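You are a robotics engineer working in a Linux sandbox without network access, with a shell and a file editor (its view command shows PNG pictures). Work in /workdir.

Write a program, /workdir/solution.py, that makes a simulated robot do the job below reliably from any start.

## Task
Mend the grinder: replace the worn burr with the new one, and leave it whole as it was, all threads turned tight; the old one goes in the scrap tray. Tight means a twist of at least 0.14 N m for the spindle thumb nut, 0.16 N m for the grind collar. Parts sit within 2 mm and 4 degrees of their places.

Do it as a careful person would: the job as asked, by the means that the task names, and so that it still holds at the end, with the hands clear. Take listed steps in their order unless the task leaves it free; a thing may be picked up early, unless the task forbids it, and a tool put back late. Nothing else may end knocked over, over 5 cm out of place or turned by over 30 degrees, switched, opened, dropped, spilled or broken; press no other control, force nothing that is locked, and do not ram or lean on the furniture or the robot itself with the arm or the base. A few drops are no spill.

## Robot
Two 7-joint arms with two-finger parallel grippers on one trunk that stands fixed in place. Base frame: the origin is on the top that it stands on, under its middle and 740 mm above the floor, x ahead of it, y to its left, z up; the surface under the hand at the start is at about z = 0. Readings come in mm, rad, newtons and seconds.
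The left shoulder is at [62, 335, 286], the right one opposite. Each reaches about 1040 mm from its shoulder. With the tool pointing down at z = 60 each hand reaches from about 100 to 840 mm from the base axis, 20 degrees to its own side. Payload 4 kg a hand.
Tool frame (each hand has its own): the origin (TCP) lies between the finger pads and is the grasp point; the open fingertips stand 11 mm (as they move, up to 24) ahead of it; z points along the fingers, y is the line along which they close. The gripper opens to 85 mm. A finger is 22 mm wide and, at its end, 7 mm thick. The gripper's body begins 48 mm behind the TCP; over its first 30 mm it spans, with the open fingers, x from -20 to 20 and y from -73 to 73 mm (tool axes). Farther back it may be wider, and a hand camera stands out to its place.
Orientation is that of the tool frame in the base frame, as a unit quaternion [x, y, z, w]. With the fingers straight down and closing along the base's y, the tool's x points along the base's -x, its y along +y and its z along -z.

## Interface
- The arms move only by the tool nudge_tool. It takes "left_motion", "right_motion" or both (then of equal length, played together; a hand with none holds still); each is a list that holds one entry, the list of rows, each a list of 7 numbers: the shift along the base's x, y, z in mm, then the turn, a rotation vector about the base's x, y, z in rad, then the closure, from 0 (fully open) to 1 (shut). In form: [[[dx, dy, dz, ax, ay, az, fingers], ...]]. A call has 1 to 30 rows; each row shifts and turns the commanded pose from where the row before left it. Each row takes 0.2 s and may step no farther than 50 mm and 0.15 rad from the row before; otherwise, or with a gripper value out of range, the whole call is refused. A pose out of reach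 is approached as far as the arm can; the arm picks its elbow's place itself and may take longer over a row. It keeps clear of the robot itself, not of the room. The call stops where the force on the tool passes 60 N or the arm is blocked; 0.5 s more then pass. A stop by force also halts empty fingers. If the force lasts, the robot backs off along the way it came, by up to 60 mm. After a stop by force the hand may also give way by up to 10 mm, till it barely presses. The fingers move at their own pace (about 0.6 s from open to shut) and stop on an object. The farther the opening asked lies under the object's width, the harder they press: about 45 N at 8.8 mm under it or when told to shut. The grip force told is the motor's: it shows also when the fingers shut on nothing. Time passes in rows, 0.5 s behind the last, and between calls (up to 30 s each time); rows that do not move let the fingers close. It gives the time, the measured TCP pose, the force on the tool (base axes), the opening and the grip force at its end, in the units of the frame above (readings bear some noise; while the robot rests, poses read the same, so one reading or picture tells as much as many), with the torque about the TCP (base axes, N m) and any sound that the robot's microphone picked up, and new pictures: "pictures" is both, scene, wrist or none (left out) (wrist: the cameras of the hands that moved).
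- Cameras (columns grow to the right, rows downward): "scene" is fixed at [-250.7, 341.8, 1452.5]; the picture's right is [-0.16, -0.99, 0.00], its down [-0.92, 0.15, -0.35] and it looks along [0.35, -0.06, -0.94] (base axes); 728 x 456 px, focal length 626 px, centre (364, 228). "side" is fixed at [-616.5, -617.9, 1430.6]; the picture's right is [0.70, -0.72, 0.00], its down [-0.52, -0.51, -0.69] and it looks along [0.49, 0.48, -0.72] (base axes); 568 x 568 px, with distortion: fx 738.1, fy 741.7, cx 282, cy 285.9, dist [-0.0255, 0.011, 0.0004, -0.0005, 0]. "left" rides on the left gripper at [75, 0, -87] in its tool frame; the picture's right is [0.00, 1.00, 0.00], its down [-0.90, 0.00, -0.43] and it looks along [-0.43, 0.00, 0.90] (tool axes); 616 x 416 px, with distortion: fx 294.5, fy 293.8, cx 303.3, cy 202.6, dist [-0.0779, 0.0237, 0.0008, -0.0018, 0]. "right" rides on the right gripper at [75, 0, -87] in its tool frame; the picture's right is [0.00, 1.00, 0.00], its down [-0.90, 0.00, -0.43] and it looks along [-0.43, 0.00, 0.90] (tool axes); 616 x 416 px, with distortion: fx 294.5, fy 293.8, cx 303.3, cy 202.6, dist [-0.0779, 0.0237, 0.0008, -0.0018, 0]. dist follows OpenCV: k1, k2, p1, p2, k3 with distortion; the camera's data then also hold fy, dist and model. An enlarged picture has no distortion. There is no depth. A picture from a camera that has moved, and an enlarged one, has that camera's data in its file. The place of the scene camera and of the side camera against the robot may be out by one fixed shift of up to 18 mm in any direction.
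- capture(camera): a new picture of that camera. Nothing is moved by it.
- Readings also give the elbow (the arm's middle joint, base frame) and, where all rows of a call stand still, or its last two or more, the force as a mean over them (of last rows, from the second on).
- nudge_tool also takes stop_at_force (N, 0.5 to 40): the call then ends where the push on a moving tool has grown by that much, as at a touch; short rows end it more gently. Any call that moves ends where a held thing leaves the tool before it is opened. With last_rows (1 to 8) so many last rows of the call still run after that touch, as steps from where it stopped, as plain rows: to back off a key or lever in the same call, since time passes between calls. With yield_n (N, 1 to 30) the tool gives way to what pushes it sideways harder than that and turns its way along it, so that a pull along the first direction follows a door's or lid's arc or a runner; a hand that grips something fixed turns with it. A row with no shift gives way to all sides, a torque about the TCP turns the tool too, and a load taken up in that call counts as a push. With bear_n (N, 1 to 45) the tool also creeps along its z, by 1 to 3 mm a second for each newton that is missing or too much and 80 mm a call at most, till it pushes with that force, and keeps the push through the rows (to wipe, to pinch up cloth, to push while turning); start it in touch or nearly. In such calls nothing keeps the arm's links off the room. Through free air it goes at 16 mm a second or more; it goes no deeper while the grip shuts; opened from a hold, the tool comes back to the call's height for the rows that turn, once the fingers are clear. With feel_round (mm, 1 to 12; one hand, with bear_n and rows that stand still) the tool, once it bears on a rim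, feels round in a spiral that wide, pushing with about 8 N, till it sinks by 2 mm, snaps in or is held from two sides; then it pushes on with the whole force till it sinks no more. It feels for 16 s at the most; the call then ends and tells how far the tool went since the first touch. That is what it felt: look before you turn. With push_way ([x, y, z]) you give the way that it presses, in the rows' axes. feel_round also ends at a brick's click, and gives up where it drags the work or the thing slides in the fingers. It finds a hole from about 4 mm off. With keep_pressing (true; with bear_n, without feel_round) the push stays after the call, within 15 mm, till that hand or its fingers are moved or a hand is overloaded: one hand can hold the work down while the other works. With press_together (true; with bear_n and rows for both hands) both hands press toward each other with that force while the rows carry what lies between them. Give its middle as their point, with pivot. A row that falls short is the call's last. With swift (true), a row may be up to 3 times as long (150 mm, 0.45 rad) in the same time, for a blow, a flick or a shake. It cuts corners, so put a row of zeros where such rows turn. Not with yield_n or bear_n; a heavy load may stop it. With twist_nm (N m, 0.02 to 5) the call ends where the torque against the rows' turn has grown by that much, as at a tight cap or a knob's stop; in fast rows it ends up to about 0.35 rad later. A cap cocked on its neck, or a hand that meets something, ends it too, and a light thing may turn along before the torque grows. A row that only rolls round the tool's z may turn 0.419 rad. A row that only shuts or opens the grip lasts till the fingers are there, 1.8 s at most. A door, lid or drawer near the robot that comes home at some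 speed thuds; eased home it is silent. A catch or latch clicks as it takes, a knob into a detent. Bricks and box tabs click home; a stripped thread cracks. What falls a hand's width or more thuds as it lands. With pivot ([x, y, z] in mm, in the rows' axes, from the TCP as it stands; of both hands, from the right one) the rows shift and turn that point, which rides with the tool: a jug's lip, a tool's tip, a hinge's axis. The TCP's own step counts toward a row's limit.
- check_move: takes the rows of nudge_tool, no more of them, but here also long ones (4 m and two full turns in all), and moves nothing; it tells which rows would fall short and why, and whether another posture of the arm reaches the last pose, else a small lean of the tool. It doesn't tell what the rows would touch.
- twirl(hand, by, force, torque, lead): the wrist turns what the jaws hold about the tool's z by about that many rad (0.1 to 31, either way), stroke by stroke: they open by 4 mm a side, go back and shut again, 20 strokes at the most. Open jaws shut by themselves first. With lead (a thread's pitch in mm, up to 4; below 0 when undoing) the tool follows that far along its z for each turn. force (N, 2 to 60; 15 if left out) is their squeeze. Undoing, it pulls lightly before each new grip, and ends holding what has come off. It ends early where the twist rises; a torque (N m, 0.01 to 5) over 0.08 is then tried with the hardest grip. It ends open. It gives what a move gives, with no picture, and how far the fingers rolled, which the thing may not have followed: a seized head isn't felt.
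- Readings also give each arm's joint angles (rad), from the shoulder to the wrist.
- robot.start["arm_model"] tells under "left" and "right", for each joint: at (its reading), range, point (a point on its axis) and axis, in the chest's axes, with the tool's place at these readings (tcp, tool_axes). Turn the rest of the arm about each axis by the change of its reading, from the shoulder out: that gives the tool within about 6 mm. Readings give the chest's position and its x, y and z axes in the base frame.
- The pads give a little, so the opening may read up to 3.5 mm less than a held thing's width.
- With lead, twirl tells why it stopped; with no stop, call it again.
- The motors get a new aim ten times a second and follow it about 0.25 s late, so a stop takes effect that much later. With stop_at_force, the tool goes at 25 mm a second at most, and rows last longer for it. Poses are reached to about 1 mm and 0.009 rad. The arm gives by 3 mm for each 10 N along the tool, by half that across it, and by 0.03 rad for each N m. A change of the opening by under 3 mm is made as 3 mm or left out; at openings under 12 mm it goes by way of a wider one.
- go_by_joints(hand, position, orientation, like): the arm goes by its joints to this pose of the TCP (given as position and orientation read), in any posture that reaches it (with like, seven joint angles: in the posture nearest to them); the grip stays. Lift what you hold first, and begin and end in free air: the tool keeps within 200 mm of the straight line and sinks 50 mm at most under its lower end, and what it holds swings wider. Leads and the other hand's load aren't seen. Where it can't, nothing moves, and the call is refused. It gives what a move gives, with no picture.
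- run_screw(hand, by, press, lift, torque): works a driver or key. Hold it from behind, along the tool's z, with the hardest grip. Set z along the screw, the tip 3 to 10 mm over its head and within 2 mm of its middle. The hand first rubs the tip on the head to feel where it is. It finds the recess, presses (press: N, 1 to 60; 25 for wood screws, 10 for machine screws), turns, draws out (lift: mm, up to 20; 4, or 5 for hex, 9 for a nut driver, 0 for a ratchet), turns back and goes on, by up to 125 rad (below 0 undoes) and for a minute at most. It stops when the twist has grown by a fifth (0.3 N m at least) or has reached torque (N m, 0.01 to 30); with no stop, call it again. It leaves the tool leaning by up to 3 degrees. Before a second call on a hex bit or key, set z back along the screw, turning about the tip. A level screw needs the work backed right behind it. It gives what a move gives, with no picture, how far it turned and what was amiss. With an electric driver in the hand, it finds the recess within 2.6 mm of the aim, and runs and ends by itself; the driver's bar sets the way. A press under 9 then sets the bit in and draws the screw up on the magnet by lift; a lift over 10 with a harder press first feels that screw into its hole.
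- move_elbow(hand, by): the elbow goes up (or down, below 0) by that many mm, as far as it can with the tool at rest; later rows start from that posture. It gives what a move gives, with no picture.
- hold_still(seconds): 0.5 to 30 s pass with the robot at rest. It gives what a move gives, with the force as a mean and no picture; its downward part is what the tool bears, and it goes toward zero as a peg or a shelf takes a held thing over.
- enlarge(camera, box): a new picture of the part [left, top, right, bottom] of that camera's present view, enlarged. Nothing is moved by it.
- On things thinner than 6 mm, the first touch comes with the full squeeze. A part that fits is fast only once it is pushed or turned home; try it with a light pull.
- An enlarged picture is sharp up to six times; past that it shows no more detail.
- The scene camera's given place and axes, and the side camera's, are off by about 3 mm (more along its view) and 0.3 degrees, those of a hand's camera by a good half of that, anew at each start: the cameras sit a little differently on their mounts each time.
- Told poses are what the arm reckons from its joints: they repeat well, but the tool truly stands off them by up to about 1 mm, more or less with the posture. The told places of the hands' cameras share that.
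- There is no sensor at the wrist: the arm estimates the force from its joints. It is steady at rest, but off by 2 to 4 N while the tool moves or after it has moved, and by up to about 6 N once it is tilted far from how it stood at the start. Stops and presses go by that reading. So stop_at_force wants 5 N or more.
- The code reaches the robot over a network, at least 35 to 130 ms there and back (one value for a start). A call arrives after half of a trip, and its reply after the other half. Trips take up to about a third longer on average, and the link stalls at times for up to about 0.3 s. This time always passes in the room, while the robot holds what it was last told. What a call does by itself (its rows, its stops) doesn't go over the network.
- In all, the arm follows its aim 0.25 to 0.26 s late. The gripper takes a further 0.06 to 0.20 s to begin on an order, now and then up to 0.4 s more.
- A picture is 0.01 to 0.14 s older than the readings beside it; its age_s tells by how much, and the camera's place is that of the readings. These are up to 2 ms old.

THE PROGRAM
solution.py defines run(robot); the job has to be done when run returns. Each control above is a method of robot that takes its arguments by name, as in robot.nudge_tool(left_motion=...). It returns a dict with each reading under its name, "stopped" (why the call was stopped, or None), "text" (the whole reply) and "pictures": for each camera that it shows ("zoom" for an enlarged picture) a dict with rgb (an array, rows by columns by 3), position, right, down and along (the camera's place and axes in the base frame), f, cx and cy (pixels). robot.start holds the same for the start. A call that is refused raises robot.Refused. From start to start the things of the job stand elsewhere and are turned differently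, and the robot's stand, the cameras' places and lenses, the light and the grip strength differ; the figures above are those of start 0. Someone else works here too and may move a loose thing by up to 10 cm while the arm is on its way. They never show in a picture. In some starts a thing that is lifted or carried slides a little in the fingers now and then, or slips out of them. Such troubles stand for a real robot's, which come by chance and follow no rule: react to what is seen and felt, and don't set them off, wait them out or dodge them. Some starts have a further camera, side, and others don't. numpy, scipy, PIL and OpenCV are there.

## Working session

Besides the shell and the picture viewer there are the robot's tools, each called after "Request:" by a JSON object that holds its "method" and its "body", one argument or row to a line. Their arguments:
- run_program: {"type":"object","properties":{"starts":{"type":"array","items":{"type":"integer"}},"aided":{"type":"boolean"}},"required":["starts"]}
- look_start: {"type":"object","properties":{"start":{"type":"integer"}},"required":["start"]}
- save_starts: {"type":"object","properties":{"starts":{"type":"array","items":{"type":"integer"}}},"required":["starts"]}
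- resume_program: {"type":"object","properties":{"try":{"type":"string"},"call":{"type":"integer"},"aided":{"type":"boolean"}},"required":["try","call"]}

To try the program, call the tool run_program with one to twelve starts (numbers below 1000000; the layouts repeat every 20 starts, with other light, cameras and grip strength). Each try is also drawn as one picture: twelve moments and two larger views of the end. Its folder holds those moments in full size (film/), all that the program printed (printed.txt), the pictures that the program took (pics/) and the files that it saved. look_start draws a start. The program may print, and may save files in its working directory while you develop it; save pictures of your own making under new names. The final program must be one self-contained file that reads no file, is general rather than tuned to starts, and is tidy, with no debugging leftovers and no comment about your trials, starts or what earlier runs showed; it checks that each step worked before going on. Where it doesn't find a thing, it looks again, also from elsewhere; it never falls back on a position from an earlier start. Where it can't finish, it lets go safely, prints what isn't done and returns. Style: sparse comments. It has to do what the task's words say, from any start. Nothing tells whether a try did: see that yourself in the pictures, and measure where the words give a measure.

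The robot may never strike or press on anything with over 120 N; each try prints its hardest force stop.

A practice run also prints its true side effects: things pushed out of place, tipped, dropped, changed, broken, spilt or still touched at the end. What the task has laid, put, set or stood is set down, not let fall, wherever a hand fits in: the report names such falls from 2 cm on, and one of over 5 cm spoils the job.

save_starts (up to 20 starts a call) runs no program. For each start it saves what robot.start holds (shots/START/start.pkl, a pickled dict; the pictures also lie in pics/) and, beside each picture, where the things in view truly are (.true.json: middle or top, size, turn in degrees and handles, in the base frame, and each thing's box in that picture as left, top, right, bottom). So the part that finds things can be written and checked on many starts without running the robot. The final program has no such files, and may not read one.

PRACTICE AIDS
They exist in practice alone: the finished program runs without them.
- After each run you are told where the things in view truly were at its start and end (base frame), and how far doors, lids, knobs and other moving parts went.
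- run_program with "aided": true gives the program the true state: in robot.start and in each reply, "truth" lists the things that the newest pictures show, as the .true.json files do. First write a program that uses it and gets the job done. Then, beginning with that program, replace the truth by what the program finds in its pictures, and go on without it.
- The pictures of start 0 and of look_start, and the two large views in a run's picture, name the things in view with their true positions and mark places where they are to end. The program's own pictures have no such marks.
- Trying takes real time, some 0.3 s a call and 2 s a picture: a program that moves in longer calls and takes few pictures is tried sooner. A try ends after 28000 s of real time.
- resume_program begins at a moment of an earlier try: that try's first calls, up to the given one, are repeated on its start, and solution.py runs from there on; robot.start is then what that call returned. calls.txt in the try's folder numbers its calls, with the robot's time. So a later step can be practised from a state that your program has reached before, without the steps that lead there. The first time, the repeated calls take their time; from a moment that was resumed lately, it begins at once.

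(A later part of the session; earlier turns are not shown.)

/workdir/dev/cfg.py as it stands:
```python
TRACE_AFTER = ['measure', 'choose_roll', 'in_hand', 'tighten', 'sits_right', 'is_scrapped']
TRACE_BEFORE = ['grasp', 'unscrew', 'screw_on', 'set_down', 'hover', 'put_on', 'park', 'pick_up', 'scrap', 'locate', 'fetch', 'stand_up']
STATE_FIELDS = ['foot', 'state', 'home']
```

```bash
cd /workdir && cat src/a_vision.py src/b_hand.py
```

```text
"""Replace the worn burr of a coffee grinder. Lengths are in mm, angles in rad."""
from contextlib import suppress
from dataclasses import dataclass
from functools import cached_property

import cv2
import numpy as np
from scipy import ndimage
from scipy.optimize import least_squares
from scipy.spatial.transform import Rotation

UP = np.array([0.0, 0.0, 1.0])
CELL = 4.0
GRID = np.stack(np.mgrid[-400:1000:CELL, -900:900:CELL], -1)
TRAY_SIDES = np.array([130.0, 100.0])
TRAY_FLOOR = 4.0


@dataclass(eq=False)
class Part:
    """A round part; heights count from its foot."""

    name: str
    seat: float  # height of the foot in the whole grinder
    height: float
    radius: float
    face: float  # height of the face by which it is located
    circles: tuple  # radius and height over that face
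    width: float  # between the fingers
    grip: float  # height of the TCP
    opening: float
    entry: float  # how deep it goes in or over what lies below
    pitch: float = 0.0
    turns: float = 0.0
    tight: float = 0.0  # N m
    state: str = "fitted"  # or held, loose, lost
    foot: np.ndarray = None
    home: float = None  # height of the foot as seen before it came off


def grinder_parts():
    burr = dict(seat=126, height=22, radius=16, face=22, circles=((9.5, 0), (4.75, 0), (16, -13)),
                width=32, grip=26.5, opening=46, entry=32)
    return [
        Part("lid", 201, 28, 29.5, 13.5, ((27.7, 0), (29.3, -1.5)), 22, 39, 44, 6),
        Part("hopper", 151, 56, 29, 56, ((29, 0), (26, 0)), 58, 49, 80, 6),
        Part("collar", 121, 36, 29.6, 36, ((29.2, -0.3), (18.9, -0.5)), 59.2, 27, 76, 25, 1.5, 3, 0.16),
        Part("ring", 123, 27, 23.4, 27, ((22.9, -0.5), (13.9, -0.3)), 46.8, 31, 64, 40),
        Part("nut", 148, 15, 10.4, 15, ((10.05, 0), (4.3, 0)), 20, 27, 34, 10, 1.25, 6, 0.14),
        Part("worn burr", **burr),
        Part("new burr", **burr, state="lost"),
    ]


class Setback(Exception):
    """A step went wrong."""


def unit(v):
    return v / np.linalg.norm(v, axis=-1, keepdims=True)


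def at_height(point, z):
    return np.array([point[0], point[1], z], float)


def apart(a, b):
    return np.linalg.norm(np.asarray(a)[..., :2] - np.asarray(b)[..., :2], axis=-1)


def level(angle):
    return np.array([np.cos(angle), np.sin(angle)])


def local(points, origin, ahead):
    return (np.asarray(points)[..., :2] - origin) @ np.array([ahead, [-ahead[1], ahead[0]]]).T


def cell_of(points):
    cells = np.rint((np.asarray(points)[..., :2] - GRID[0, 0]) / CELL).astype(int)
    return tuple(np.moveaxis(np.clip(cells, 0, np.array(GRID.shape[:2]) - 1), -1, 0))


def plane_axes(normal):
    a = unit(np.cross([0.0, 1.0, 0.0] if abs(normal[1]) < 0.9 else UP, normal))
    return a, np.cross(normal, a)


def sample(image, pixels):
    return ndimage.map_coordinates(image, [pixels[..., 1], pixels[..., 0]], order=1)


def band_mean(plan, inner, outer):
    n = int(outer / CELL)
    r = np.hypot(*np.mgrid[-n:n + 1, -n:n + 1]) * CELL
    kernel = ((r >= inner) & (r <= outer)).astype(np.float32)
    return cv2.filter2D(plan, -1, kernel / kernel.sum())


class View:
    """A picture with its camera."""

    def __init__(self, picture, shift=0.0):
        self.rgb = np.array(picture["rgb"], np.float32)
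        self.origin = np.array(picture["position"], float) + shift
        self.axes = np.array([picture["right"], picture["down"], picture["along"]], float)
        self.f = np.array([picture["f"], picture.get("fy", picture["f"])], float)
        self.c = np.array([picture["cx"], picture["cy"]], float) - 0.5
        self.dist = np.array(picture.get("dist", np.zeros(5)), float)

    def project(self, points):
        d = (points - self.origin) @ self.axes.T
        x, y = (np.clip(d[..., i] / np.maximum(d[..., 2], 1e-3), -2, 2) for i in (0, 1))
        k1, k2, p1, p2, k3 = self.dist
        r2 = x * x + y * y
        k = 1 + r2 * (k1 + r2 * (k2 + r2 * k3))
        bent = [x * k + 2 * p1 * x * y + p2 * (r2 + 2 * x * x),
                y * k + p1 * (r2 + 2 * y * y) + 2 * p2 * x * y]
        return np.stack(bent, -1) * self.f + self.c

    def rays(self, pixels):
        if not len(pixels):
            return np.zeros((0, 3))
        xy = cv2.undistortPoints(((pixels - self.c) / self.f)[:, None], np.eye(3), self.dist)[:, 0]
        return np.c_[xy, np.ones(len(xy))] @ self.axes

    def hit(self, rays, point, normal=UP):
        return self.origin + rays * ((point - self.origin) @ normal / (rays @ normal))[:, None]

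    def plan(self, mask, z=0.0):
        """The mask as it falls on the grid at this height."""
        points = np.dstack([GRID, np.full(GRID.shape[:2], z)])
        return sample(mask.astype(np.float32), self.project(points))

    @cached_property
    def colours(self):
        """Masks by hue, judged against the green of the table."""
        light = np.log(cv2.GaussianBlur(self.rgb, (0, 0), 0.7) + 4)
        red, blue = light[..., 0] - light[..., 1], light[..., 2] - light[..., 1]
        green = (red < -0.06) & (blue < -0.04)
        grey = light.mean(2)
        if green.any():
            red, blue, grey = (channel - np.median(channel[green]) for channel in (red, blue, grey))
        return {
            "table": green & (np.abs(red) < 0.15) & (np.abs(blue) < 0.15),
            "timber": (red > 0.42) & (red < 0.95) & (blue > -0.42) & (blue < 0.12),
            "gold": (red > 0.2) & (blue < -0.38),
            "red": (red > 0.85) & (blue > -0.25),
            "black": ~green & (grey < -0.5),
        }

    @cached_property
    def edges(self):
        """Rays through edge points, and through points a pixel along their edges."""
        image = cv2.GaussianBlur(np.sqrt(self.rgb + 8), (0, 0), 1.0 if self.dist.any() else 1.5)
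        gx, gy = (cv2.Sobel(image, cv2.CV_32F, i, 1 - i) / 8 for i in (1, 0))
        a, b = (gx * gx - gy * gy).sum(2), 2 * (gx * gy).sum(2)
        size = np.sqrt(((gx * gx + gy * gy).sum(2) + np.hypot(a, b)) / 2)
        v, u = np.nonzero(size > max(4 * np.percentile(size, 30), 0.06))
        angle = np.arctan2(b[v, u], a[v, u]) / 2
        across = np.c_[np.cos(angle), np.sin(angle)]
        pixels, middle = np.c_[u, v].astype(float), size[v, u]
        low, high = (sample(size, pixels + s * across) for s in (-1, 1))
        crest = (middle > low) & (middle >= high)
        offset = 0.5 * (low - high) / np.minimum(low + high - 2 * middle, -1e-9)
        pixels = (pixels + across * offset[:, None])[crest]
        return self.rays(pixels), self.rays(pixels + across[crest, ::-1] * [-1, 1])

    def blobs(self, colour, z, radius):
        """Likely middles of round patches of a colour that have table around them."""
        plan = self.plan(self.colours[colour], z)
        table = band_mean(self.plan(self.colours["table"], z), 1.5 * radius, 3.5 * radius)
        score = band_mean(plan, 0, 0.9 * radius) - 2 * band_mean(plan, 1.5 * radius, 2.2 * radius)
        score *= np.minimum(table / 0.4, 1)
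        score = cv2.GaussianBlur(score, (0, 0), 1)
        peaks = (score == ndimage.maximum_filter(score, 13)) & (score > 0.15)
        return list(zip(GRID[peaks], score[peaks]))

    def trays(self):
        """Middle and long axis of each red patch that has the size of the tray."""
        plan = (self.plan(self.colours["red"], 22) > 0.5).astype(np.uint8)
        for outline in cv2.findContours(plan, cv2.RETR_EXTERNAL, cv2.CHAIN_APPROX_NONE)[0]:
            corners = GRID[0, 0] + CELL * cv2.boxPoints(cv2.minAreaRect(outline))[:, ::-1]
            short, long = sorted(np.diff(corners[:3], axis=0), key=np.linalg.norm)
            sides = np.linalg.norm([long, short], axis=1) + CELL
            if np.abs(sides - TRAY_SIDES).max() < 14 and cv2.contourArea(outline) * CELL**2 > 0.55 * sides.prod():
                yield corners.mean(0), unit(long)

    def circle_peaks(self, part, centre, reach, normal=UP):
        """Likely centres of the part's face near a point."""
        basis = np.array(plane_axes(normal))
        cell = max(0.4, 0.6 * np.linalg.norm(centre - self.origin) / self.f[0])
        half, n = int((reach + part.radius) / cell) + 5, int(part.radius / cell) + 4
        i, j = np.mgrid[-n:n + 1, -n:n + 1] * cell
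        score = 0
        for radius, rise in part.circles:
            plane = centre + (self.origin - centre) * rise / ((self.origin - centre) @ normal)
            first, second = ((self.hit(r, plane, normal) - plane) @ basis.T for r in self.edges)
            cells, step = np.rint(first / cell).astype(int) + half, second - first
            inside = ((cells >= 0) & (cells <= 2 * half)).all(1)
            ring = np.exp(-0.5 * ((np.hypot(i, j) - radius) / (1.4 * cell)) ** 2) / (2 * np.pi * radius)
            angle = 2 * np.arctan2(step[:, 0], -step[:, 1])
            shift = (plane - centre - rise * normal) @ basis.T / cell
            for wave in (np.cos, np.sin):
                votes = np.zeros((2 * half + 1,) * 2, np.float32)
                np.add.at(votes, tuple(cells[inside].T), (np.linalg.norm(step, axis=1) * wave(angle))[inside])
                votes = cv2.filter2D(votes, -1, ring * wave(2 * np.arctan2(j, i)), borderType=cv2.BORDER_CONSTANT)
                score = score + ndimage.shift(votes, shift, order=1) / len(part.circles)
        offsets = np.stack(np.mgrid[-half:half + 1, -half:half + 1], -1) * cell
        peaks = (score == ndimage.maximum_filter(score, 9)) & (score > 0.1) & (apart(offsets, [0, 0]) <= reach)
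        return centre + offsets[peaks][np.argsort(-score[peaks])[:3]] @ basis

    def fit_face(self, part, centre, normal=UP, hinge=None):
        """Centre and normal of the face, with its distance from its size, and the share of it seen."""
        radii, rises = np.array(part.circles, float).T
        a, b = plane_axes(normal)
        fine = max(0.45, np.linalg.norm(centre - self.origin) / self.f[0])
        near = np.linalg.norm(self.hit(self.edges[0], centre, normal) - centre, axis=1) < 2 * part.radius
        first, second = (rays[near] for rays in self.edges)

        def pose(x):
            c = centre + x[0] * a + x[1] * b
            c = c + (self.origin - c) * x[2] / ((self.origin - c) @ normal)
            return c, normal if hinge is None else Rotation.from_rotvec(hinge * x[3] / 30).apply(normal)

        def spokes(x, rays, rise):
            c, n = pose(x)
            middles = c + np.reshape(rise, (-1, 1)) * n
            return self.hit(rays, middles, n) - middles

        def misfit(x, rays, which):
            return np.r_[np.linalg.norm(spokes(x, rays, rises[which]), axis=1) - radii[which], 0.05 * x[2:]]

        x = np.zeros(4)
        for window in fine * np.array([3, 2.2, 1.6, 1.2, 1.2]):
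            gaps = np.abs([np.linalg.norm(spokes(x, first, h), axis=1) - r for r, h in part.circles])
            which = gaps.argmin(0)
            d = spokes(x, first, rises[which])
            along = unit(spokes(x, second, rises[which]) - d)
            use = (gaps.min(0) < window) & (np.abs((unit(d) * along).sum(1)) < 0.65)
            if use.sum() < 15:
                return centre, normal, 0.0
            x = least_squares(misfit, x, args=(first[use], which[use]), loss="cauchy", f_scale=window / 2).x
        sector = (np.arctan2(d @ b, d @ a) / np.pi * 18 % 36).astype(int)
        return *pose(x), len(set(zip(which[use], sector[use]))) / 36 / len(radii)

    def find_face(self, part, centre, reach, normal=UP, hinge=None):
        fits = [self.fit_face(part, c, normal, hinge) for c in self.circle_peaks(part, centre, reach, normal)]
        return max(fits, key=lambda fit: fit[2], default=(centre, normal, 0.0))


def likely_places(views, colour, z, radius):
    """Places of a round, coloured thing on which the views agree; the likeliest first."""
    found = [blob for view in views for blob in view.blobs(colour, z, radius)]
    places = []
    while found:
        weights = [sum(s * s for q, s in found if apart(p, q) < 35) for p, _ in found]
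        best = found[int(np.argmax(weights))][0]
        points, scores = zip(*[(q, s) for q, s in found if apart(best, q) < 35])
        places.append(np.average(points, 0, np.power(scores, 4)))
        found = [(q, s) for q, s in found if apart(best, q) >= 35]
    return places


OUTWARD = Rotation.from_matrix(np.diag([1.0, -1.0, -1.0]))
ROLL_STEP = 0.2  # faster rolls swing the elbow


class Hand:
    """One arm. A stance is: bearing and reach from the shoulder, height, roll, lean about x and y.

    At roll 0 the hand's camera points away from the shoulder.
    """

    def __init__(self, robot, name):
        self.robot, self.name = robot, name
        self.shoulder = np.array(robot.start["arm_model"][name]["point"][1][:2])
        self.opening = 85.0
        self.held = None
        self.held_width = 0.0
        self.camera_error = np.zeros(3)
        self.read(robot.start)
        self.aim, self.aim_turn = self.at, self.turn
        self.lens = View(robot.start["pictures"][name])
        self.lens.origin = self.to_tool(self.lens.origin)
        self.lens.axes = self.turn.inv().apply(self.lens.axes)

    def read(self, reply):
        self.at, self.force, self.moment, self.joints, self.elbow = (
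            np.array(reply[f"{self.name}_{key}"])
            for key in ("position", "contact_force", "moment", "joint angles", "elbow"))
        self.turn = Rotation.from_quat(reply[self.name + "_orientation"])
        self.width = reply[self.name + "_width"]

    def to_tool(self, point):
        return self.turn.inv().apply(point - self.at)

    def bearing(self, point):
        return np.arctan2(point[1] - self.shoulder[1], point[0] - self.shoulder[0])

    def stance(self, point, turn, near_roll):
        x, _, z = turn.as_matrix().T
        lean = np.cross(-UP, z)
        lean *= np.arccos(np.clip(-z[2], -1, 1)) / max(np.linalg.norm(lean), 1e-9)
        x = Rotation.from_rotvec(-lean).apply(x)
        roll = np.arctan2(x[1], x[0]) - self.bearing(point)
        roll = (roll - near_roll + np.pi) % (2 * np.pi) - np.pi + near_roll
        return np.array([self.bearing(point), apart(point, self.shoulder), point[2], roll, *lean[:2]])

    def now(self):
        return self.stance(self.aim, self.aim_turn, self.joints[6] * (1 if self.name == "right" else -1))

    def pose(self, stance):
        bearing, reach, z, roll, *lean = stance
        turn = Rotation.from_rotvec([*lean, 0]) * Rotation.from_rotvec((bearing + roll) * UP) * OUTWARD
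        return at_height(self.shoulder + reach * level(bearing), z), turn

    def over(self, point, roll, offset=(0, 0, 0), pitch=0.0):
        """The stance that has the point at this offset in the tool's axes; pitch lifts the camera."""
        turn = Rotation.from_rotvec((self.bearing(point) + roll) * UP) * OUTWARD * Rotation.from_rotvec([0, pitch, 0])
        return self.stance(point - turn.apply(offset), turn, roll)

    def rows_through(self, stances):
        poses = [(self.aim, self.aim_turn)] + [self.pose(s) for s in stances]
        return [[*(q - p), *(s * r.inv()).as_rotvec()] for (p, r), (q, s) in zip(poses, poses[1:])]

    def motion(self, rows):
        return {self.name + "_motion": [[[*map(float, row), 1 - self.opening / 85] for row in rows]]}

    def play(self, rows, **stops):
        """Runs the rows; tells whether one of the stops ended them."""
        for first in range(0, len(rows), 30):
            batch = np.array(rows[first:first + 30], float)
            reply = self.robot.nudge_tool(**self.motion(batch), **stops)
            self.read(reply)
            if reply["stopped"] and "stop_at_force" in stops:
                self.aim = at_height(self.aim, self.at[2])
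            elif reply["stopped"] or "bear_n" in stops:
                self.aim, self.aim_turn = self.at, self.turn
            else:
                for row in batch:
                    self.aim, self.aim_turn = self.aim + row[:3], Rotation.from_rotvec(row[3:]) * self.aim_turn
            if self.held and self.width < self.held_width - 4:
                part, self.held = self.held, None
                part.foot, part.state = at_height(self.at, 0), "lost"
                raise Setback(f"the {part.name} slipped out of the fingers")
            if reply["stopped"]:
                if not stops:
                    raise Setback(f"the {self.name} arm was stopped: {reply['stopped']}")
                return True
        return False

    def follow(self, stances):
        """Moves through free air, easing in and out."""
        steps = np.array(self.rows_through(stances))
        shifts, turns = (np.linalg.norm(half, axis=1) for half in (steps[:, :3], steps[:, 3:]))
        marks = np.r_[0, np.cumsum(np.maximum(shifts / (30 if self.held else 42), turns / 0.135))]
        if marks[-1] < 0.01:
            return
        shares = np.ones(1) if marks[-1] < 0.4 else np.r_[0.4, np.ones(int(marks[-1])), 0.6]
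        stops = np.cumsum(shares) / shares.sum() * marks[-1]
        path = [np.interp(stops, marks, column) for column in np.transpose([self.now(), *stances])]
        self.play(self.rows_through(np.transpose(path)))
        if np.linalg.norm(self.at - self.aim) > 4:
            self.aim, self.aim_turn = self.at, self.turn
            raise Setback(f"the {self.name} arm falls short")
        # Each move ends a little off its aim by chance; only the lasting part of that is taken over.
        self.aim = self.aim + 0.15 * (self.at - self.aim)
        self.aim_turn = Rotation.from_rotvec(0.15 * (self.turn * self.aim_turn.inv()).as_rotvec()) * self.aim_turn

    def go(self, stance):
        self.follow(np.linspace(self.now(), stance, 9)[1:])

    def rise(self, z):
        stance = self.now()
        if z > stance[2] + 1:
            stance[2] = z
            self.go(stance)

    def feel_to(self, z, force, step=3.0):
        """Moves straight up or down to a height; tells whether it met something."""
        count = max(1, int(np.ceil(abs(z - self.aim[2]) / step)))
        return self.play([[0, 0, (z - self.aim[2]) / count, 0, 0, 0]] * count, stop_at_force=force)

    def rolling(self, angle, shift=0.0):
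        count = max(1, int(np.ceil(abs(angle) / ROLL_STEP)))
        return [[0, 0, shift / count, 0, 0, angle / count]] * count

    def in_range(self, stance):
        point, turn = self.pose(stance)
        return 246 < np.linalg.norm(point - turn.apply([0, 0, 310]) - at_height(self.shoulder, 286)) < 726

    def reaches(self, stances):
        return (all(map(self.in_range, stances[1:]))
                and "every row is in reach" in self.robot.check_move(**self.motion(self.rows_through(stances)))["text"])

    def ease_elbow(self):
        if abs(local(self.elbow, self.shoulder, level(self.bearing(self.at)))[1]) > 115:
            self.read(self.robot.move_elbow(hand=self.name, by=200))
            self.aim, self.aim_turn = self.at, self.turn

    def open(self, opening):
        self.held = None
        if opening != self.opening:
            self.opening = opening
            self.play([[0] * 6])

    def grip(self, part):
        self.open(max(part.width - 14, 0))
        if abs(self.width - part.width) > 4.5:
            raise Setback(f"the fingers missed the {part.name}")
        self.held, self.held_width = part, self.width

    def view(self):
        reply = self.robot.capture(camera=self.name)
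        return View(reply["pictures"][self.name], -self.turn.apply(self.camera_error))

    def close_up(self, point, radius):
        point = self.to_tool(point)
        size = np.array(self.lens.rgb.shape[1::-1])
        share = 2 * radius * self.lens.f[1] / np.linalg.norm(point - self.lens.origin) / size[1]
        half = size / 2 * np.clip(share, 1 / 6, 1)
        middle = np.clip(self.lens.project(point), half, size - half)
        reply = self.robot.enlarge(camera=self.name, box=[int(v) for v in (*(middle - half), *(middle + half))])
        return View(reply["pictures"]["zoom"], -self.turn.apply(self.camera_error))

    def underside(self, opening, part=None):
        """Points, in the tool's axes, that outline the hand and its load toward the table."""
        half = opening / 2
        tip = np.sqrt(57**2 - (half - 5.3) ** 2) - 32.2
        boxes = [((-11, 11), (half, half + 9), tip), ((-14, 14), (half, half + 20), -12),
                 ((-20, 20), (0, min(half + 42, 73)), -42), ((40, 95), (0, 16), -70), ((30, 85), (0, 48), -135)]
        discs = [(38, -78), (48, -140), (48, -300)] + ([(part.radius, part.grip)] if part else [])
        points = [(x, side * y, z) for xs, ys, z in boxes for side in (-1, 1)
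                  for x in np.linspace(*xs, 5) for y in np.linspace(*ys, 6)]
        points += [(*(r * share * level(a)), z) for r, z in discs
                   for share in (0.5, 1) for a in np.linspace(0, 2 * np.pi, 24)]
        return np.array(points)
```

```bash
cd /workdir && cat src/c_table.py; sed -n 1,330p src/d_job.py
```

```text
TALL = 280.0


class Table:
    """A map of the table top."""

    def __init__(self, parts, hands):
        self.parts, self.hands = parts, hands
        self.seen_bare = np.zeros(GRID.shape[:2], bool)
        self.axis = None  # of the grinder
        self.front = None
        self.tray = None

    def note(self, view):
        """Adds to the map. The places of the high, fixed cameras are less sure."""
        bare = ndimage.binary_opening(view.plan(view.colours["table"]) > 0.7, iterations=2)
        self.seen_bare |= ndimage.binary_erosion(bare, iterations=5) if view.origin[2] > 750 else bare
        return view

    def note_tray(self, view):
        inland = self.edge_distance()
        for tray in view.trays():
            if inland[cell_of(tray[0])] > 30:
                self.tray = tray
                return True
        return False

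    def note_front(self, views):
        """The grinder's black foot plate stands out at its front."""
        black = np.mean([view.plan(view.colours["black"], 10) for view in views], axis=0)
        evidence = black - 2.0 * self.seen_bare
        self.front = max(map(level, np.arange(0, 2 * np.pi, 0.04)), key=lambda way: evidence[self.on_plate(GRID, 0, way)].sum())

    def on_plate(self, points, margin, front=None):
        place = local(points, self.axis, self.front if front is None else front)
        return (np.abs(place - [22, 0]) < np.array([92.5, 60]) + margin).all(-1)

    def in_tray(self, points, margin):
        return (np.abs(local(points, *self.tray)) < TRAY_SIDES / 2 + margin).all(-1)

    def edge_distance(self):
        patches, count = ndimage.label(self.seen_bare)
        sizes = ndimage.sum_labels(self.seen_bare, patches, range(count + 1))
        cells = np.argwhere(sizes[patches] > 0.1 * sizes.max())[:, ::-1]
        table = cv2.fillConvexPoly(np.zeros(patches.shape, np.uint8), cv2.convexHull(cells), 1)
        return ndimage.distance_transform_edt(table) * CELL

    def heights(self, margin=0, without=None):
        """How high things stand in each cell; what is neither known nor seen bare counts as tall."""
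        mast = (np.abs(GRID - [-2, 0]) < [78, 27]).all(-1)
        things = [(apart(GRID, [0, 0]) < 48, 97), (mast, 97)]
        hidden = [apart(GRID, hand.shoulder) < 110 for hand in self.hands]
        if self.axis is not None:
            stack = max([158] + [part.seat + part.height for part in self.parts if part.state == "fitted"])
            things.append((apart(GRID, self.axis) < 31, stack))
            hidden.append(apart(GRID, self.axis) < 150)
            if self.front is not None:
                place = local(GRID, self.axis, self.front)
                things += [(self.on_plate(GRID, 0), 11), (np.linalg.norm(place, 4, axis=-1) < 53, 122),
                           ((np.abs(place - [65, 0]) < [28, 13]).all(-1), 100)]
        if self.tray:
            things += [(self.in_tray(GRID, 0), TRAY_FLOOR), (self.in_tray(GRID, 2) & ~self.in_tray(GRID, -7), 26)]
        for part in self.parts:
            if part.state == "loose":
                hidden.append(apart(GRID, part.foot) < part.radius + 25)
                if part is not without:
                    things.append((apart(GRID, part.foot) < part.radius + 1, part.foot[2] + part.height))
        heights = np.max([area * height for area, height in things], axis=0)
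        known = self.seen_bare | np.any(hidden, axis=0) | ndimage.binary_dilation(heights > 0, iterations=6)
        heights[ndimage.binary_opening(~known, np.ones((11, 11))) | (self.edge_distance() == 0)] = TALL
        heights = ndimage.maximum_filter(heights, 2 * int(margin / CELL) + 1)
        pole, idle_hand = ([-30, 0], 30), (self.hands[1].at, 85)
        for foot, radius in [pole, idle_hand] + [(hand.shoulder, 70) for hand in self.hands]:
            heights[apart(GRID, foot) < radius] = 900
        return heights


def clearance(heights, pose, outline):
    points = pose[0] + pose[1].apply(outline)
    return (points[:, 2] - heights[cell_of(points)]).min()


def room_around(blocked):
    return ndimage.distance_transform_edt(~blocked) * CELL


NECK = Part("neck", 121, 37, 24.5, 6.5, ((24.5, 0), (21.5, 0)), 0, 0, 0, 0)
LOOK = np.array([45.0, 0.0, 72.0])  # where a face lies in the tool's axes to be measured
ROLLS = np.array(sorted(np.arange(-9, 10) * 0.31, key=abs))
STROKE = 1.45


class Job:
    def __init__(self, robot):
        self.robot = robot
        self.hands = [Hand(robot, "right"), Hand(robot, "left")]
        self.parts = grinder_parts()
        *self.covers, self.worn, self.new = self.parts
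        self.table = Table(self.parts, self.hands)

    @property
    def hand(self):
        return self.hands[0]

    def seat(self, part):
        return at_height(self.table.axis, part.seat)

    # Moving about

    def route(self, goal, *then):
        """The level stretch of a way to the goal that is clear and in reach, if there is one."""
        hand = self.hand
        if not all(map(hand.in_range, (goal, *then))):
            return None
        heights = np.maximum(self.table.heights(margin=12), 58)
        outline = hand.underside(max(hand.width, hand.opening), hand.held)
        ways = []
        for bulge in (0, -70, 70, -150):
            way = np.linspace(hand.now(), goal, 21)
            way[:, 1] += bulge * np.sin(np.linspace(0, np.pi, len(way)))
            safe = max(s[2] + 12 - clearance(heights, hand.pose(s), outline) for s in way)
            way[:, 2] = np.linspace(*np.maximum(way[[0, -1], 2], safe), len(way))
            ways.append((safe + 2 * abs(bulge), way))
        ways.sort(key=lambda entry: entry[0])
        return next((way for _, way in ways if hand.reaches([*way[::2], goal, *then])), None)

    def travel(self, goals):
        """Goes to the first of these stances that can be reached: up, across and down."""
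        hand = self.hand
        hand.ease_elbow()
        for goal in goals:
            if np.abs((goal - hand.now()) * [500, 1, 1, 100, 100, 100]).max() < 15:
                return hand.go(goal)
            way = self.route(goal)
            if way is not None:
                hand.rise(way[0, 2])
                hand.follow(way[1:])
                return hand.go(goal) if way[-1, 2] > goal[2] + 1 else None
        raise Setback(f"there is no way for the {hand.name} arm")

    def vantages(self, point, rolls, scales=(1, 1.3, 1.6, 2)):
        """Clear stances that have the point on one line of sight, past whatever the hand holds."""
        hand = self.hand
        heights = self.table.heights(margin=8)
        outline = hand.underside(max(hand.width, hand.opening), hand.held)
        for roll in rolls:
            for scale in scales:
                stance = hand.over(point, roll, hand.lens.origin + scale * (LOOK - hand.lens.origin))
                if clearance(heights, hand.pose(stance), outline) > 8:
                    yield stance
                    break

    def choose_roll(self, part, foot, rolls=ROLLS):
        """A roll at which the hand can look at the part there and get its fingers round it."""
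        hand = self.hand
        outline = hand.underside(part.opening)
        for margin in (12, 4):
            heights = self.table.heights(margin, without=part)
            for roll in rolls:
                grip = hand.over(foot + part.grip * UP, roll)
                if clearance(heights, hand.pose(grip), outline) > 0.5:
                    look = next(self.vantages(foot + part.face * UP, [roll]), None)
                    if look is not None and self.route(look, grip) is not None:
                        return roll
        return None

    def stand_aside(self):
        """Takes the hand out of the way and goes on with the other."""
        hand, other = self.hands
        inland = self.table.edge_distance()
        busy = [other.shoulder, self.table.axis, (other.shoulder + self.table.axis) / 2]
        busy += [part.foot[:2] for part in self.parts if part.state == "loose"]
        stances = [np.array([b, 320, 500, np.clip(hand.now()[3], -1.5, 1.5), 0, 0]) for b in np.arange(-1.5, 1.6, 0.1)]

        def merit(stance):
            point = hand.pose(stance)[0]
            return min(apart(busy, point).min(), 480) + 3 * min(inland[cell_of(point)], 150) - 20 * abs(stance[0])

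        self.travel(sorted(stances, key=merit, reverse=True))
        self.hands.reverse()

    # Looking

    def overviews(self):
        cameras = [name for name in ("scene", "side") if name in self.robot.start["pictures"]]
        return [self.table.note(View(self.robot.capture(camera=name)["pictures"][name])) for name in cameras]

    def hover(self, point):
        """A picture from well above a point of the table."""
        hand = self.hand
        point = hand.shoulder + level(hand.bearing(point)) * np.clip(apart(point, hand.shoulder), 240, 640)
        self.travel(self.vantages(at_height(point, 20), (0, -1.5, 1.5), (2.2, 2.5)))
        return self.table.note(hand.view())

    def measure(self, part, foot, rolls=(0, -1.5, 1.5, -2.7, 2.7), reach=12):
        """The part's foot, if it is near there, and the height that its size in the picture tells."""
        face = foot + part.face * UP
        self.travel(self.vantages(face, rolls))
        view = self.hand.close_up(face, part.radius + reach + 2)
        centre, _, support = view.find_face(part, face, reach)
        if support < 0.55 or abs(centre[2] - face[2]) > 9:
            return None
        return view.hit((centre - view.origin)[None], face)[0] - part.face * UP, centre[2] - part.face

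    def on_grinder(self, part):
        found = self.measure(part, self.seat(part)) or self.measure(part, self.seat(part), (-1.5, 1.5), reach=25)
        if not found:
            raise Setback(f"the {part.name} is not to be seen on the grinder")
        return found

    def get_ready(self):
        table, lid = self.table, self.covers[0]
        views = self.overviews() + [table.note(hand.view()) for hand in self.hands]
        any(map(table.note_tray, views))
        for place in likely_places(views, "gold", 14, self.new.radius)[:1]:
            self.new.foot, self.new.state = at_height(place, 0), "loose"
        for table.axis in likely_places(views, "timber", lid.seat + lid.face, lid.radius)[:3]:
            self.hands.sort(key=lambda hand: (330 < apart(hand.shoulder, table.axis) < 650, hand.name == "right"))
            self.stand_aside()
            found = self.measure(lid, self.seat(lid), reach=28)
            if found:
                table.note_front(self.calibrate(lid, found[0]))
                any(map(table.note_tray, self.overviews()))
                return
        raise Setback("the grinder is not to be seen")

    def calibrate(self, part, foot):
        """Finds the grinder's axis and the camera's error on its mount from views at three rolls."""
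        hand = self.hand
        system, seen, views = [], [], []
        for rolls in ((-1.5, -1.0), (1.5, 1.0), (0,)):
            found = self.measure(part, foot, rolls)
            if not found:
                raise Setback(f"the {part.name} is not to be seen")
            views.append(self.table.note(hand.view()))
            system.append(np.c_[np.eye(2), hand.turn.as_matrix()[:2, :2]])
            seen.append(found[0][:2])
        solution = np.linalg.lstsq(np.vstack(system), np.hstack(seen), rcond=None)[0]
        self.table.axis = solution[:2]
        hand.camera_error[:2] += solution[2:]
        return views

    def locate(self, part):
        """Finds a part that has left its place."""
        self.hand.open(85)
        if part.foot is not None and apart(part.foot, self.table.axis) < 60:
            found = self.measure(part, self.seat(part) + part.pitch * part.turns / 2 * UP)
            if found and apart(found[0], self.table.axis) < 3:
                part.foot, part.state = self.seat(part), "fitted"
                return
        others = [other.foot for other in self.parts if other.state == "loose"] + [self.table.axis]
        for place in self.guesses(part):
            if all(apart(place, other) > 20 for other in others):
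                found = self.measure(part, at_height(place, 0), reach=22)
                if found:
                    part.foot, part.state = found[0], "loose"
                    return
        raise Setback(f"the {part.name} is not to be found")

    def guesses(self, part):
        last = self.table.axis if part.foot is None else part.foot[:2]
        for vantage in [last] + [last + 140 * level(angle) for angle in np.arange(4) * np.pi / 2]:
            view = self.hover(vantage)
            if part is self.new:
                yield from likely_places([view], "gold", 14, part.radius)[:2]
            yield from view.circle_peaks(part, at_height(vantage, part.face), 160)

    # Picking up and setting down

    def grasp(self, part, roll):
        hand = self.hand
        hand.open(part.opening)
        hand.go(hand.over(at_height(part.foot, hand.aim[2]), roll))
        hand.go(hand.over(part.foot + (part.height + 30) * UP, roll))
        if hand.feel_to(part.foot[2] + part.grip, 9, step=5):
            raise Setback(f"the fingers met something at the {part.name}")
        hand.grip(part)

    def lift(self, part, height):
        hand = self.hand
        start = hand.at[2]
        if hand.feel_to(start + 8, 40, step=4):
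            raise Setback(f"the {part.name} sticks")
        part.state = "held"
        hand.rise(start + height)

    def take_off(self, part):
        self.hand.open(part.opening)
        part.foot, height = self.on_grinder(part)
        part.home = part.home or height
        self.grasp(part, 0)
        if part.pitch:
            self.unscrew(part)
        self.lift(part, part.entry + 12)

    def pick_up(self, part):
        self.hand.open(part.opening)
        for _ in range(4):
            roll = self.choose_roll(part, part.foot)
            found = self.measure(part, part.foot, ROLLS if roll is None else [roll], reach=24)
            if not found:
                part.state = "lost"
                self.locate(part)
                continue
            moved, part.foot = apart(found[0], part.foot), found[0]
            if moved < 2 and roll is not None:
                self.grasp(part, roll)
                part.state = "held"
                return
            self.table.note(self.hand.view())
        raise Setback(f"the {part.name} can't be taken where it is")

    def set_down(self, part, foot, roll):
        hand = self.hand
        self.travel([hand.over(foot + (part.grip + 16) * UP, roll)])
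        if not hand.feel_to(foot[2] + part.grip - 12, 6):
            raise Setback(f"the {part.name} met nothing to stand on")
        part.foot, part.state = at_height(hand.at, foot[2]), "loose"
        hand.open(part.opening)
        hand.rise(foot[2] + part.height + 40)

    def parking_spots(self, part):
        """Bare places with room around them, well within reach; the best first."""
        table = self.table
        heights = table.heights()
        room, open_space = room_around(~table.seen_bare | (heights > 0)), room_around(heights > 60)
        reach, other = (apart(GRID, hand.shoulder) for hand in self.hands)
        wants = [(room, part.radius + 55, 8), (open_space, 150, 4), (reach, 350, 4), (-reach, -590, 4), (other, 330, 4)]
        cost = apart(GRID, table.axis) + sum(weight * np.maximum(least - value, 0) for value, least, weight in wants)
        cost[(room < part.radius + 20) | (reach < 280) | (reach > 650) | (other < 220) | (GRID[..., 0] < 50)] = np.inf
        while np.isfinite(cost.min()):
            spot = at_height(GRID.reshape(-1, 2)[cost.argmin()], 0)
            cost[apart(GRID, spot) < 40] = np.inf
            yield spot

    def park(self, part):
        for spot in self.parking_spots(part):
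            roll = self.choose_roll(part, spot, ROLLS[:9])
            if roll is not None:
                self.travel(self.vantages(spot, [roll], (1.6, 2, 2.4)))
                view = self.table.note(self.hand.view())
                if view.plan(view.colours["table"])[apart(GRID, spot) < part.radius + 10].mean() > 0.97:
                    return self.set_down(part, spot, roll)
        raise Setback(f"there is no room for the {part.name}")

    def find_tray(self):
        table = self.table
        for shift in (0, 0, 90, -90):
            if table.note_tray(self.hover((table.tray[0] if table.tray else table.axis) + shift)):
                return
            seen_from_afar = any(map(table.note_tray, self.overviews()))
        if not seen_from_afar:
            raise Setback("the scrap tray is not to be seen")

    def scrap(self, part):
        self.find_tray()
        spots = GRID[::3, ::3][self.table.in_tray(GRID[::3, ::3], -part.radius - 10)]
        cost = apart(spots, self.table.tray[0]) + 3 * np.maximum(260 - apart(spots, self.hand.shoulder), 0)
        for spot in spots[np.argsort(cost)]:
            roll = self.choose_roll(part, at_height(spot, TRAY_FLOOR))
            if roll is not None:
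                return self.set_down(part, at_height(spot, TRAY_FLOOR), roll)
        raise Setback("the scrap tray is out of reach")

    def is_scrapped(self, part):
        self.find_tray()
        found = self.measure(part, part.foot, reach=20)
        if not found:
            part.state = "lost"
        return bool(found) and self.table.in_tray(found[0], -part.radius + 2)

    # Threads

    def regrip(self, part, z, roll):
        hand = self.hand
        hand.open(part.width + 10)
        hand.play(hand.rolling(roll - hand.now()[3]) + [[*(at_height(part.foot, z) - hand.aim), 0, 0, 0]])
        hand.grip(part)

    def unscrew(self, part):
        """Each stroke ends with a light pull, which a free part follows."""
        hand = self.hand
        z, lead = hand.aim[2], part.pitch / (2 * np.pi)
        pull = [[0, 0, 1.5, 0, 0, 0]] * 2
        for _ in range(24):
            start, before = hand.now()[3], hand.at[2]
            if hand.play(hand.rolling(STROKE - start, (STROKE - start) * lead + 1) + pull, twist_nm=0.7):
                hand.play(pull)
            risen = (hand.now()[3] - start) * lead
            if hand.at[2] > before + risen + 2:
                return
            z = min(z + risen, part.seat + part.grip + part.pitch * part.turns)
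            hand.play([[0, 0, hand.at[2] - hand.aim[2], 0, 0, 0]])
            self.regrip(part, z, -STROKE)
        raise Setback(f"the {part.name} does not come off")

    def screw_on(self, part):
        hand = self.hand
        turned = 0
        for _ in range(24):
            start = hand.now()[3]
            angle = -STROKE - start
            stopped = hand.play(hand.rolling(angle, angle * part.pitch / (2 * np.pi) - 0.5), twist_nm=0.3)
            turned += (start - hand.now()[3]) / (2 * np.pi)
            if (stopped or turned > part.turns + 1) and self.tighten(part):
                return
            self.regrip(part, part.seat + part.grip + max(part.turns - turned, 0) * part.pitch, STROKE)
        raise Setback(f"the {part.name} does not turn tight")

    def twist(self):
        self.hand.play(self.hand.rolling(-0.04))
        return self.hand.moment[2]

    def tighten(self, part):
```

```bash
cd /workdir && sed -n 330,700p src/d_job.py; cat dev/build.py; ls dev
```

```text
    def tighten(self, part):
        """Turns on in small steps till the twist is over the part's by well more than its noise."""
        hand = self.hand
        hand.open(part.width + 10)
        hand.play(hand.rolling(0.6 - hand.now()[3]) + [[*(at_height(part.foot, hand.at[2] + 1) - hand.aim), 0, 0, 0]])
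        idle = [self.twist() for _ in range(8)]
        hand.grip(part)
        latest = []
        for _ in range(28):
            latest.insert(0, self.twist() - np.mean(idle))
            for count in range(2, min(len(latest), 8) + 1):
                if np.mean(latest[:count]) > part.tight + 0.25 * np.sqrt(1 / count + 1 / len(idle)):
                    return True
        return False

    # Putting together

    def in_hand(self, part):
        """Where the part's face shows between the fingers, in the tool's axes."""
        hand = self.hand
        face = hand.at + (part.face - part.grip) * UP
        view = hand.close_up(face, part.radius + 8)
        centre, _, support = view.find_face(part, face, 8)
        ray = view.axes @ (centre - view.origin) @ hand.lens.axes
        return hand.lens.hit(ray[None], (part.grip - part.face) * UP)[0] if support > 0.3 else np.full(3, np.nan)

    def put_on(self, part, below):
        hand = self.hand
        offset = hand.to_tool(part.foot) * [1, 0, 0]
        as_gripped = self.in_hand(part)
        foot, _ = self.on_grinder(below)
        if below is not self.new:
            self.table.axis = foot[:2]
        if not apart(self.in_hand(part), as_gripped) < 1:
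            raise Setback(f"the {part.name} slid in the fingers")
        rest = self.seat(part) + (part.grip + part.pitch * part.turns) * UP
        hand.go(hand.over(at_height(rest, hand.aim[2]), 0, offset))
        hand.go(hand.over(self.seat(part) + (part.grip + part.entry + 8) * UP, 0, offset))
        hand.feel_to(rest[2] - 4, 6)
        if hand.at[2] > rest[2] + 1.6:
            hand.play([[0] * 6] * 2, bear_n=12, feel_round=3)
        if abs(hand.at[2] - rest[2]) > 1.6:
            raise Setback(f"the {part.name} does not go on")
        part.foot, part.state = self.seat(part), "fitted"

    def sits_right(self, part):
        self.hand.open(part.opening)
        self.hand.rise(part.seat + part.height + 40)
        foot, height = self.on_grinder(part)
        return apart(foot, self.table.axis) < 2 and abs(height - (part.home or self.worn.home)) < 2.5

    # The whole job

    def remove(self, part):
        if part.state == "lost":
            self.locate(part)
        if part.state == "fitted":
            self.take_off(part)
        if part.state == "loose":
            self.pick_up(part)
        if part is self.worn:
            self.scrap(part)
            if not self.is_scrapped(part):
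                raise Setback(f"the {part.name} is not in the tray")
        else:
            self.park(part)

    def fit(self, part, below):
        if part.state == "held":
            self.park(part)
        if part.state == "lost":
            self.locate(part)
        if part.state == "loose":
            self.pick_up(part)
            self.put_on(part, below)
        elif part.pitch:
            part.foot, _ = self.on_grinder(part)
            self.grasp(part, 0)
        if part.pitch:
            self.screw_on(part)
        if not self.sits_right(part):
            self.take_off(part)
            raise Setback(f"the {part.name} does not sit right")

    def steps(self):
        steps = [("find the grinder", self.get_ready, ())]
        steps += [(f"take off the {part.name}", self.remove, (part,)) for part in self.covers + [self.worn]]
        order = [NECK, self.new] + self.covers[::-1]
        return steps + [(f"fit the {part.name}", self.fit, (part, below)) for below, part in zip(order, order[1:])]

    def back_off(self):
        hand = self.hand
        with suppress(Setback, self.robot.Refused):
            if not hand.held or hand.held.state != "held":
                hand.open(min(hand.width + 14, 85))
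            hand.rise(min(hand.at[2] + 60, 280))

    def attempt(self, step, arguments):
        for _ in range(6):
            try:
                step(*arguments)
                return True
            except (Setback, self.robot.Refused) as setback:
                print(f"Setback: {setback}")
                self.back_off()
        return False

    def mend(self):
        steps = self.steps()
        while steps and self.attempt(*steps[0][1:]):
            steps.pop(0)
        with suppress(Setback, self.robot.Refused):
            if self.hand.held:
                self.park(self.hand.held)
            self.hand.rise(300)
        print("Not done: " + ", ".join(step[0] for step in steps) if steps else "The grinder is mended.")


def run(robot):
    Job(robot).mend()
import sys,glob,os
# build.py final | dev [stop] | resume RUN_DIR_PREFIX step [stop]
src=''.join(open(f).read() for f in sorted(glob.glob('/workdir/src/*.py')))
mode=sys.argv[1]
if mode!='final':
    res=''; stop=99
    if mode=='resume':
        d=glob.glob('/workdir/runs/'+sys.argv[2]+'*')[0]
        res=open(glob.glob(d+'/**/state%02d.txt'%int(sys.argv[3]),recursive=True)[0]).read()
        import pickle,zlib,base64
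        print(d,'call',pickle.loads(zlib.decompress(base64.b64decode(res)))['n'])
        if len(sys.argv)>4: stop=int(sys.argv[4])
    elif len(sys.argv)>2: stop=int(sys.argv[2])
    src+=f'\nRESUME={res!r}\nSTOP={stop}\n'+open('/workdir/dev/cfg.py').read()+open('/workdir/dev/shim.py').read()
if os.environ.get('EXP'): src+=open(os.environ['EXP']).read()
compile(src,'solution.py','exec')
open('/workdir/solution.py','w').write(src)
build.py
cfg.py
collect.py
ctx.sh
faces.pkl
layouts.py
lib.py
mk.sh
mont.py
shim.py
t_coarse.py
t_fine.py
t_map.py
t_outline.py
util.py
vis0.py
```

```bash
cd /workdir && cat dev/shim.py dev/cfg.py dev/util.py dev/mont.py dev/ctx.sh; ls runs; ls runs/021_start51 runs/021_start51/film; df -h . | tail -1
```

```text
# ---- dev shim ----
import pickle, base64, zlib, time, traceback, builtins
np.set_printoptions(suppress=True, precision=2, linewidth=250)
NAMES = {'timber hopper lid': 'lid', 'amber bean hopper': 'hopper', 'grind collar': 'collar', 'outer burr ring': 'ring', 'spindle thumb nut': 'nut', 'worn burr': 'worn burr', 'new burr': 'new burr', 'scrap tray': 'tray', 'decaf grinder body': 'body', 'grinder leaflet': 'leaflet'}
def log(*a):
    with open('log.txt', 'a') as f: builtins.print(*a, file=f)
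def print(*a):
    log(*a); builtins.print(' '.join(map(str, a))[:90])
class Spy:
    def __init__(s, robot, n=0):
        s._r, s.start, s.n, s.t, s.known, s.Refused = robot, robot.start, n, 0, {}, robot.Refused
        s.truth(robot.start)
    def truth(s, r):
        for t in r.get('truth', []) or []:
            n = NAMES.get(t['name'])
            if not n: continue
            v = (t['centre'], t['tilt'], t['yaw'])
            o = s.known.get(n)
            if o is None or np.abs(np.subtract(o[0], v[0])).max() > 0.5 or abs(o[1] - v[1]) > 1:
                log('        TRUTH', n, *v); s.known[n] = v
    def __getattr__(s, name):
        def call(**k):
            s.n += 1
            r = getattr(s._r, name)(**k)
            s.t = r.get('t', s.t)
            h = next((x for x in ('left', 'right') if x + '_motion' in k), k.get('hand'))
            extra = [l for l in r['text'].split('\n') if not l.startswith(('left_', 'right_', 'chest', 't:', 'stops so', 'truth')) and 'joints allow' not in l]
            if name == 'check_move':
                log(f'    #{s.n} check', r['text'][:300].replace('\n', ' | '))
            elif h:
                rows = np.array(k[h + '_motion'][0]) if h + '_motion' in k else np.zeros((1, 7))
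                sh = np.array([62, 335 if h == 'left' else -335])
                off = local(r[h + '_elbow'], sh, unit(np.array(r[h + '_position'][:2]) - sh))[1]
                log(f'    #{s.n} t{s.t:.1f} {h[0]} n{len(rows)} d{rows[:, :3].sum(0).round(1)} a{rows[:, 5].sum():.2f} o{85 - 85 * rows[-1, 6]:.0f}', {a: b for a, b in k.items() if 'motion' not in a} or '', '->', r[h + '_position'], 'w', r[h + '_width'], 'g', r[h + '_gripper_force'], 'F', r[h + '_contact_force'], 'Mz', r[h + '_moment'][2], 'q7', r[h + '_joint angles'][6], 'el', round(off), [e[:150] for e in extra] or '')
            else:
                log(f'    #{s.n} t{s.t:.1f} {name}', k)
            s.truth(r)
            return r
        return call
def _show(v):
    if isinstance(v, Part): return v.name
    if isinstance(v, View): return 'view'
    if isinstance(v, (tuple, list)): return '(' + ' '.join(map(_show, v)) + ')'
    if isinstance(v, float): return f'{v:.2f}'
    if isinstance(v, np.ndarray) and v.size > 6: return '[..]'
    return str(v)
def _trace(cls, name, before=False):
    f = getattr(cls, name, None)
    if f is None: return
    def g(self, *a, **k):
        if before: log('  >', name, _show(a)[:100])
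        r = f(self, *a, **k)
        if not before or r is not None: log('  <', name, _show(a)[:100], '=', _show(r)[:300])
        return r
    setattr(cls, name, g)
for _n in TRACE_AFTER: _trace(Job, _n)
for _n in TRACE_BEFORE: _trace(Job, _n, True)
_trace(View, 'find_face')
def _state(job):
    return dict(parts=[dict(p.__dict__) for p in job.parts], table={k: v for k, v in job.table.__dict__.items() if k not in ('parts', 'hands')},
                hands=[{k: v for k, v in h.__dict__.items() if k not in ('robot', 'held', 'lens')} | {'lens': {k: (v if k != 'rgb' else v[..., :0]) for k, v in h.lens.__dict__.items()}} for h in job.hands], n=job.robot.n, cams=list(job.robot.start['pictures']))
def run(robot):
    spy = Spy(robot)
    first = 0
    if RESUME:
        st = pickle.loads(zlib.decompress(base64.b64decode(RESUME)))
        first, spy.n = st['step'], st['n']
        job = Job.__new__(Job); job.robot = spy
        job.parts = grinder_parts(); *job.covers, job.worn, job.new = job.parts
        for p, d in zip(job.parts, st['parts']):
            for k in STATE_FIELDS:
                if k in d: setattr(p, k, d[k])
        job.hands = []
        for d in st['hands']:
            h = Hand.__new__(Hand); h.__dict__.update(d); h.robot = spy; h.held = None
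            h.lens = View.__new__(View); h.lens.__dict__.update(d['lens']); job.hands.append(h)
        job.table = Table(job.parts, job.hands); job.table.__dict__.update(st['table'])
        spy.start = dict(robot.start, pictures=dict.fromkeys(st['cams']))
    else:
        job = Job(spy)
    attempt = job.attempt; count = [first]; steps = job.steps()
    def wrapped(*a):
        log('STEP', count[0], steps[min(count[0], len(steps) - 1)][0], 'call', spy.n, 't', spy.t, 'cpu', round(time.process_time(), 1))
        open(f'state{count[0]:02d}.txt', 'w').write(base64.b64encode(zlib.compress(pickle.dumps(dict(_state(job), step=count[0])))).decode())
        if count[0] >= STOP: raise SystemError('stop')
        count[0] += 1
        r = attempt(*a)
        if count[0] == 1: log('  camera', job.hand.camera_error, 'axis', job.table.axis, 'front yaw', job.table.front is not None and np.degrees(np.arctan2(job.table.front[0], -job.table.front[1])).round(), 'tray', job.table.tray, 'burr', job.new.foot)
        return r
    job.attempt = wrapped
    job.steps = lambda: steps[first:]
    try:
        if 'experiment' in globals(): experiment(job, spy)
        else: job.mend()
    except SystemError: pass
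    except Exception: log(traceback.format_exc()); builtins.print(traceback.format_exc()[-400:])
    log('END call', spy.n, 't', spy.t, 'cpu', round(time.process_time(), 1))
TRACE_AFTER = ['measure', 'choose_roll', 'in_hand', 'tighten', 'sits_right', 'is_scrapped']
TRACE_BEFORE = ['grasp', 'unscrew', 'screw_on', 'set_down', 'hover', 'put_on', 'park', 'pick_up', 'scrap', 'locate', 'fetch', 'stand_up']
STATE_FIELDS = ['foot', 'state', 'home']
import json,glob,cv2,numpy as np
def load(f):
    f=f[:-4] if f.endswith('.png') else f
    p={k:(np.array(v) if isinstance(v,list) else v) for k,v in json.load(open(f+'.json')).items()}
    p['rgb']=cv2.imread(f+'.png')[...,::-1].copy()
    return p
def pic(run,name): return load(glob.glob('/workdir/runs/%s*/pics/%s*.png'%(run,name))[0])
def ray(p,u,v):
    K=np.array([[p['f'],0,p['cx']],[0,p.get('fy',p['f']),p['cy']],[0,0,1]])
    x,y=cv2.undistortPoints(np.array([[[u,v]]],float),K,p.get('dist',np.zeros(5)))[0,0]
    d=p['along']+x*p['right']+y*p['down']; return p['position'],d/np.linalg.norm(d)
def tri(rs):
    A=sum(np.eye(3)-np.outer(d,d) for o,d in rs); b=sum((np.eye(3)-np.outer(d,d))@o for o,d in rs)
    return np.linalg.solve(A,b).round(1)
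import sys,glob,cv2,numpy as np
run=sorted(glob.glob('/workdir/runs/%03d_*'%int(sys.argv[1])))[0]
pat=sys.argv[2] if len(sys.argv)>2 else '*zoom*'
cols=int(sys.argv[3]) if len(sys.argv)>3 else 2
sc=float(sys.argv[4]) if len(sys.argv)>4 else 1
fs=[]
for p in pat.split(','): fs+=sorted(glob.glob(run+'/pics/'+p+'.png'))
ims=[]
for f in fs:
    im=cv2.imread(f); im=cv2.resize(im,(int(616*sc),int(416*sc)),interpolation=cv2.INTER_AREA)
    cv2.putText(im,f.split('/')[-1][:-4],(5,18),0,.6,(0,255,255),2); ims.append(im)
while len(ims)%cols: ims.append(ims[0]*0)
cv2.imwrite('/workdir/v/m.png',np.vstack([np.hstack(ims[i:i+cols]) for i in range(0,len(ims),cols)]))
print(len(fs))
#!/bin/bash
# ctx.sh RUN pattern before after [nth]
f=$(ls /workdir/runs/$1*/log.txt | head -1); n=$(grep -n -- "$2" $f | sed -n "${5:-1}p" | cut -d: -f1)
sed -n "$((n-$3>1?n-$3:1)),$((n+$4))p" $f | grep -v "check every row is in reach" | sed "s/  */ /g; s/{'stop_at_force': /sf/; s/{'camera': 'right', 'box'.*//; s/ q7 [-0-9.]* el [-0-9]*//; s/(right hand): the force on the tool changed.*/touch/" | cut -c1-${W:-190}
002_start11
003_start14
004_start14
005_start14
006_start14
007_start14
008_start14
009_start14
010_start14
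011_start14
012_start14
013_start14
014_start14
015_start20
015_start23
015_start24
015_start27
015_start31
015_start32
016_start34
017_start34
018_start40
018_start41
018_start42
018_start43
018_start44
018_start45
018_start46
018_start47
018_start48
018_start49
018_start51
018_start52
019_start44
020_start44
021_start40
021_start41
021_start42
021_start43
021_start45
021_start46
021_start47
021_start48
021_start49
021_start51
021_start52
021_start53
runs/021_start51:
calls.txt
film
film.png
log.txt
pics
printed.txt
solution.py
state00.txt
state01.txt
state02.txt
state03.txt
state04.txt
state05.txt
state06.txt

runs/021_start51/film:
00_0s.png
01_22s.png
02_45s.png
03_84s.png
04_106s.png
05_137s.png
06_172s.png
07_214s.png
08_271s.png
09_374s.png
10_461s.png
11_553s.png
/dev/vda        252G  1.9G   80G   3% /
```

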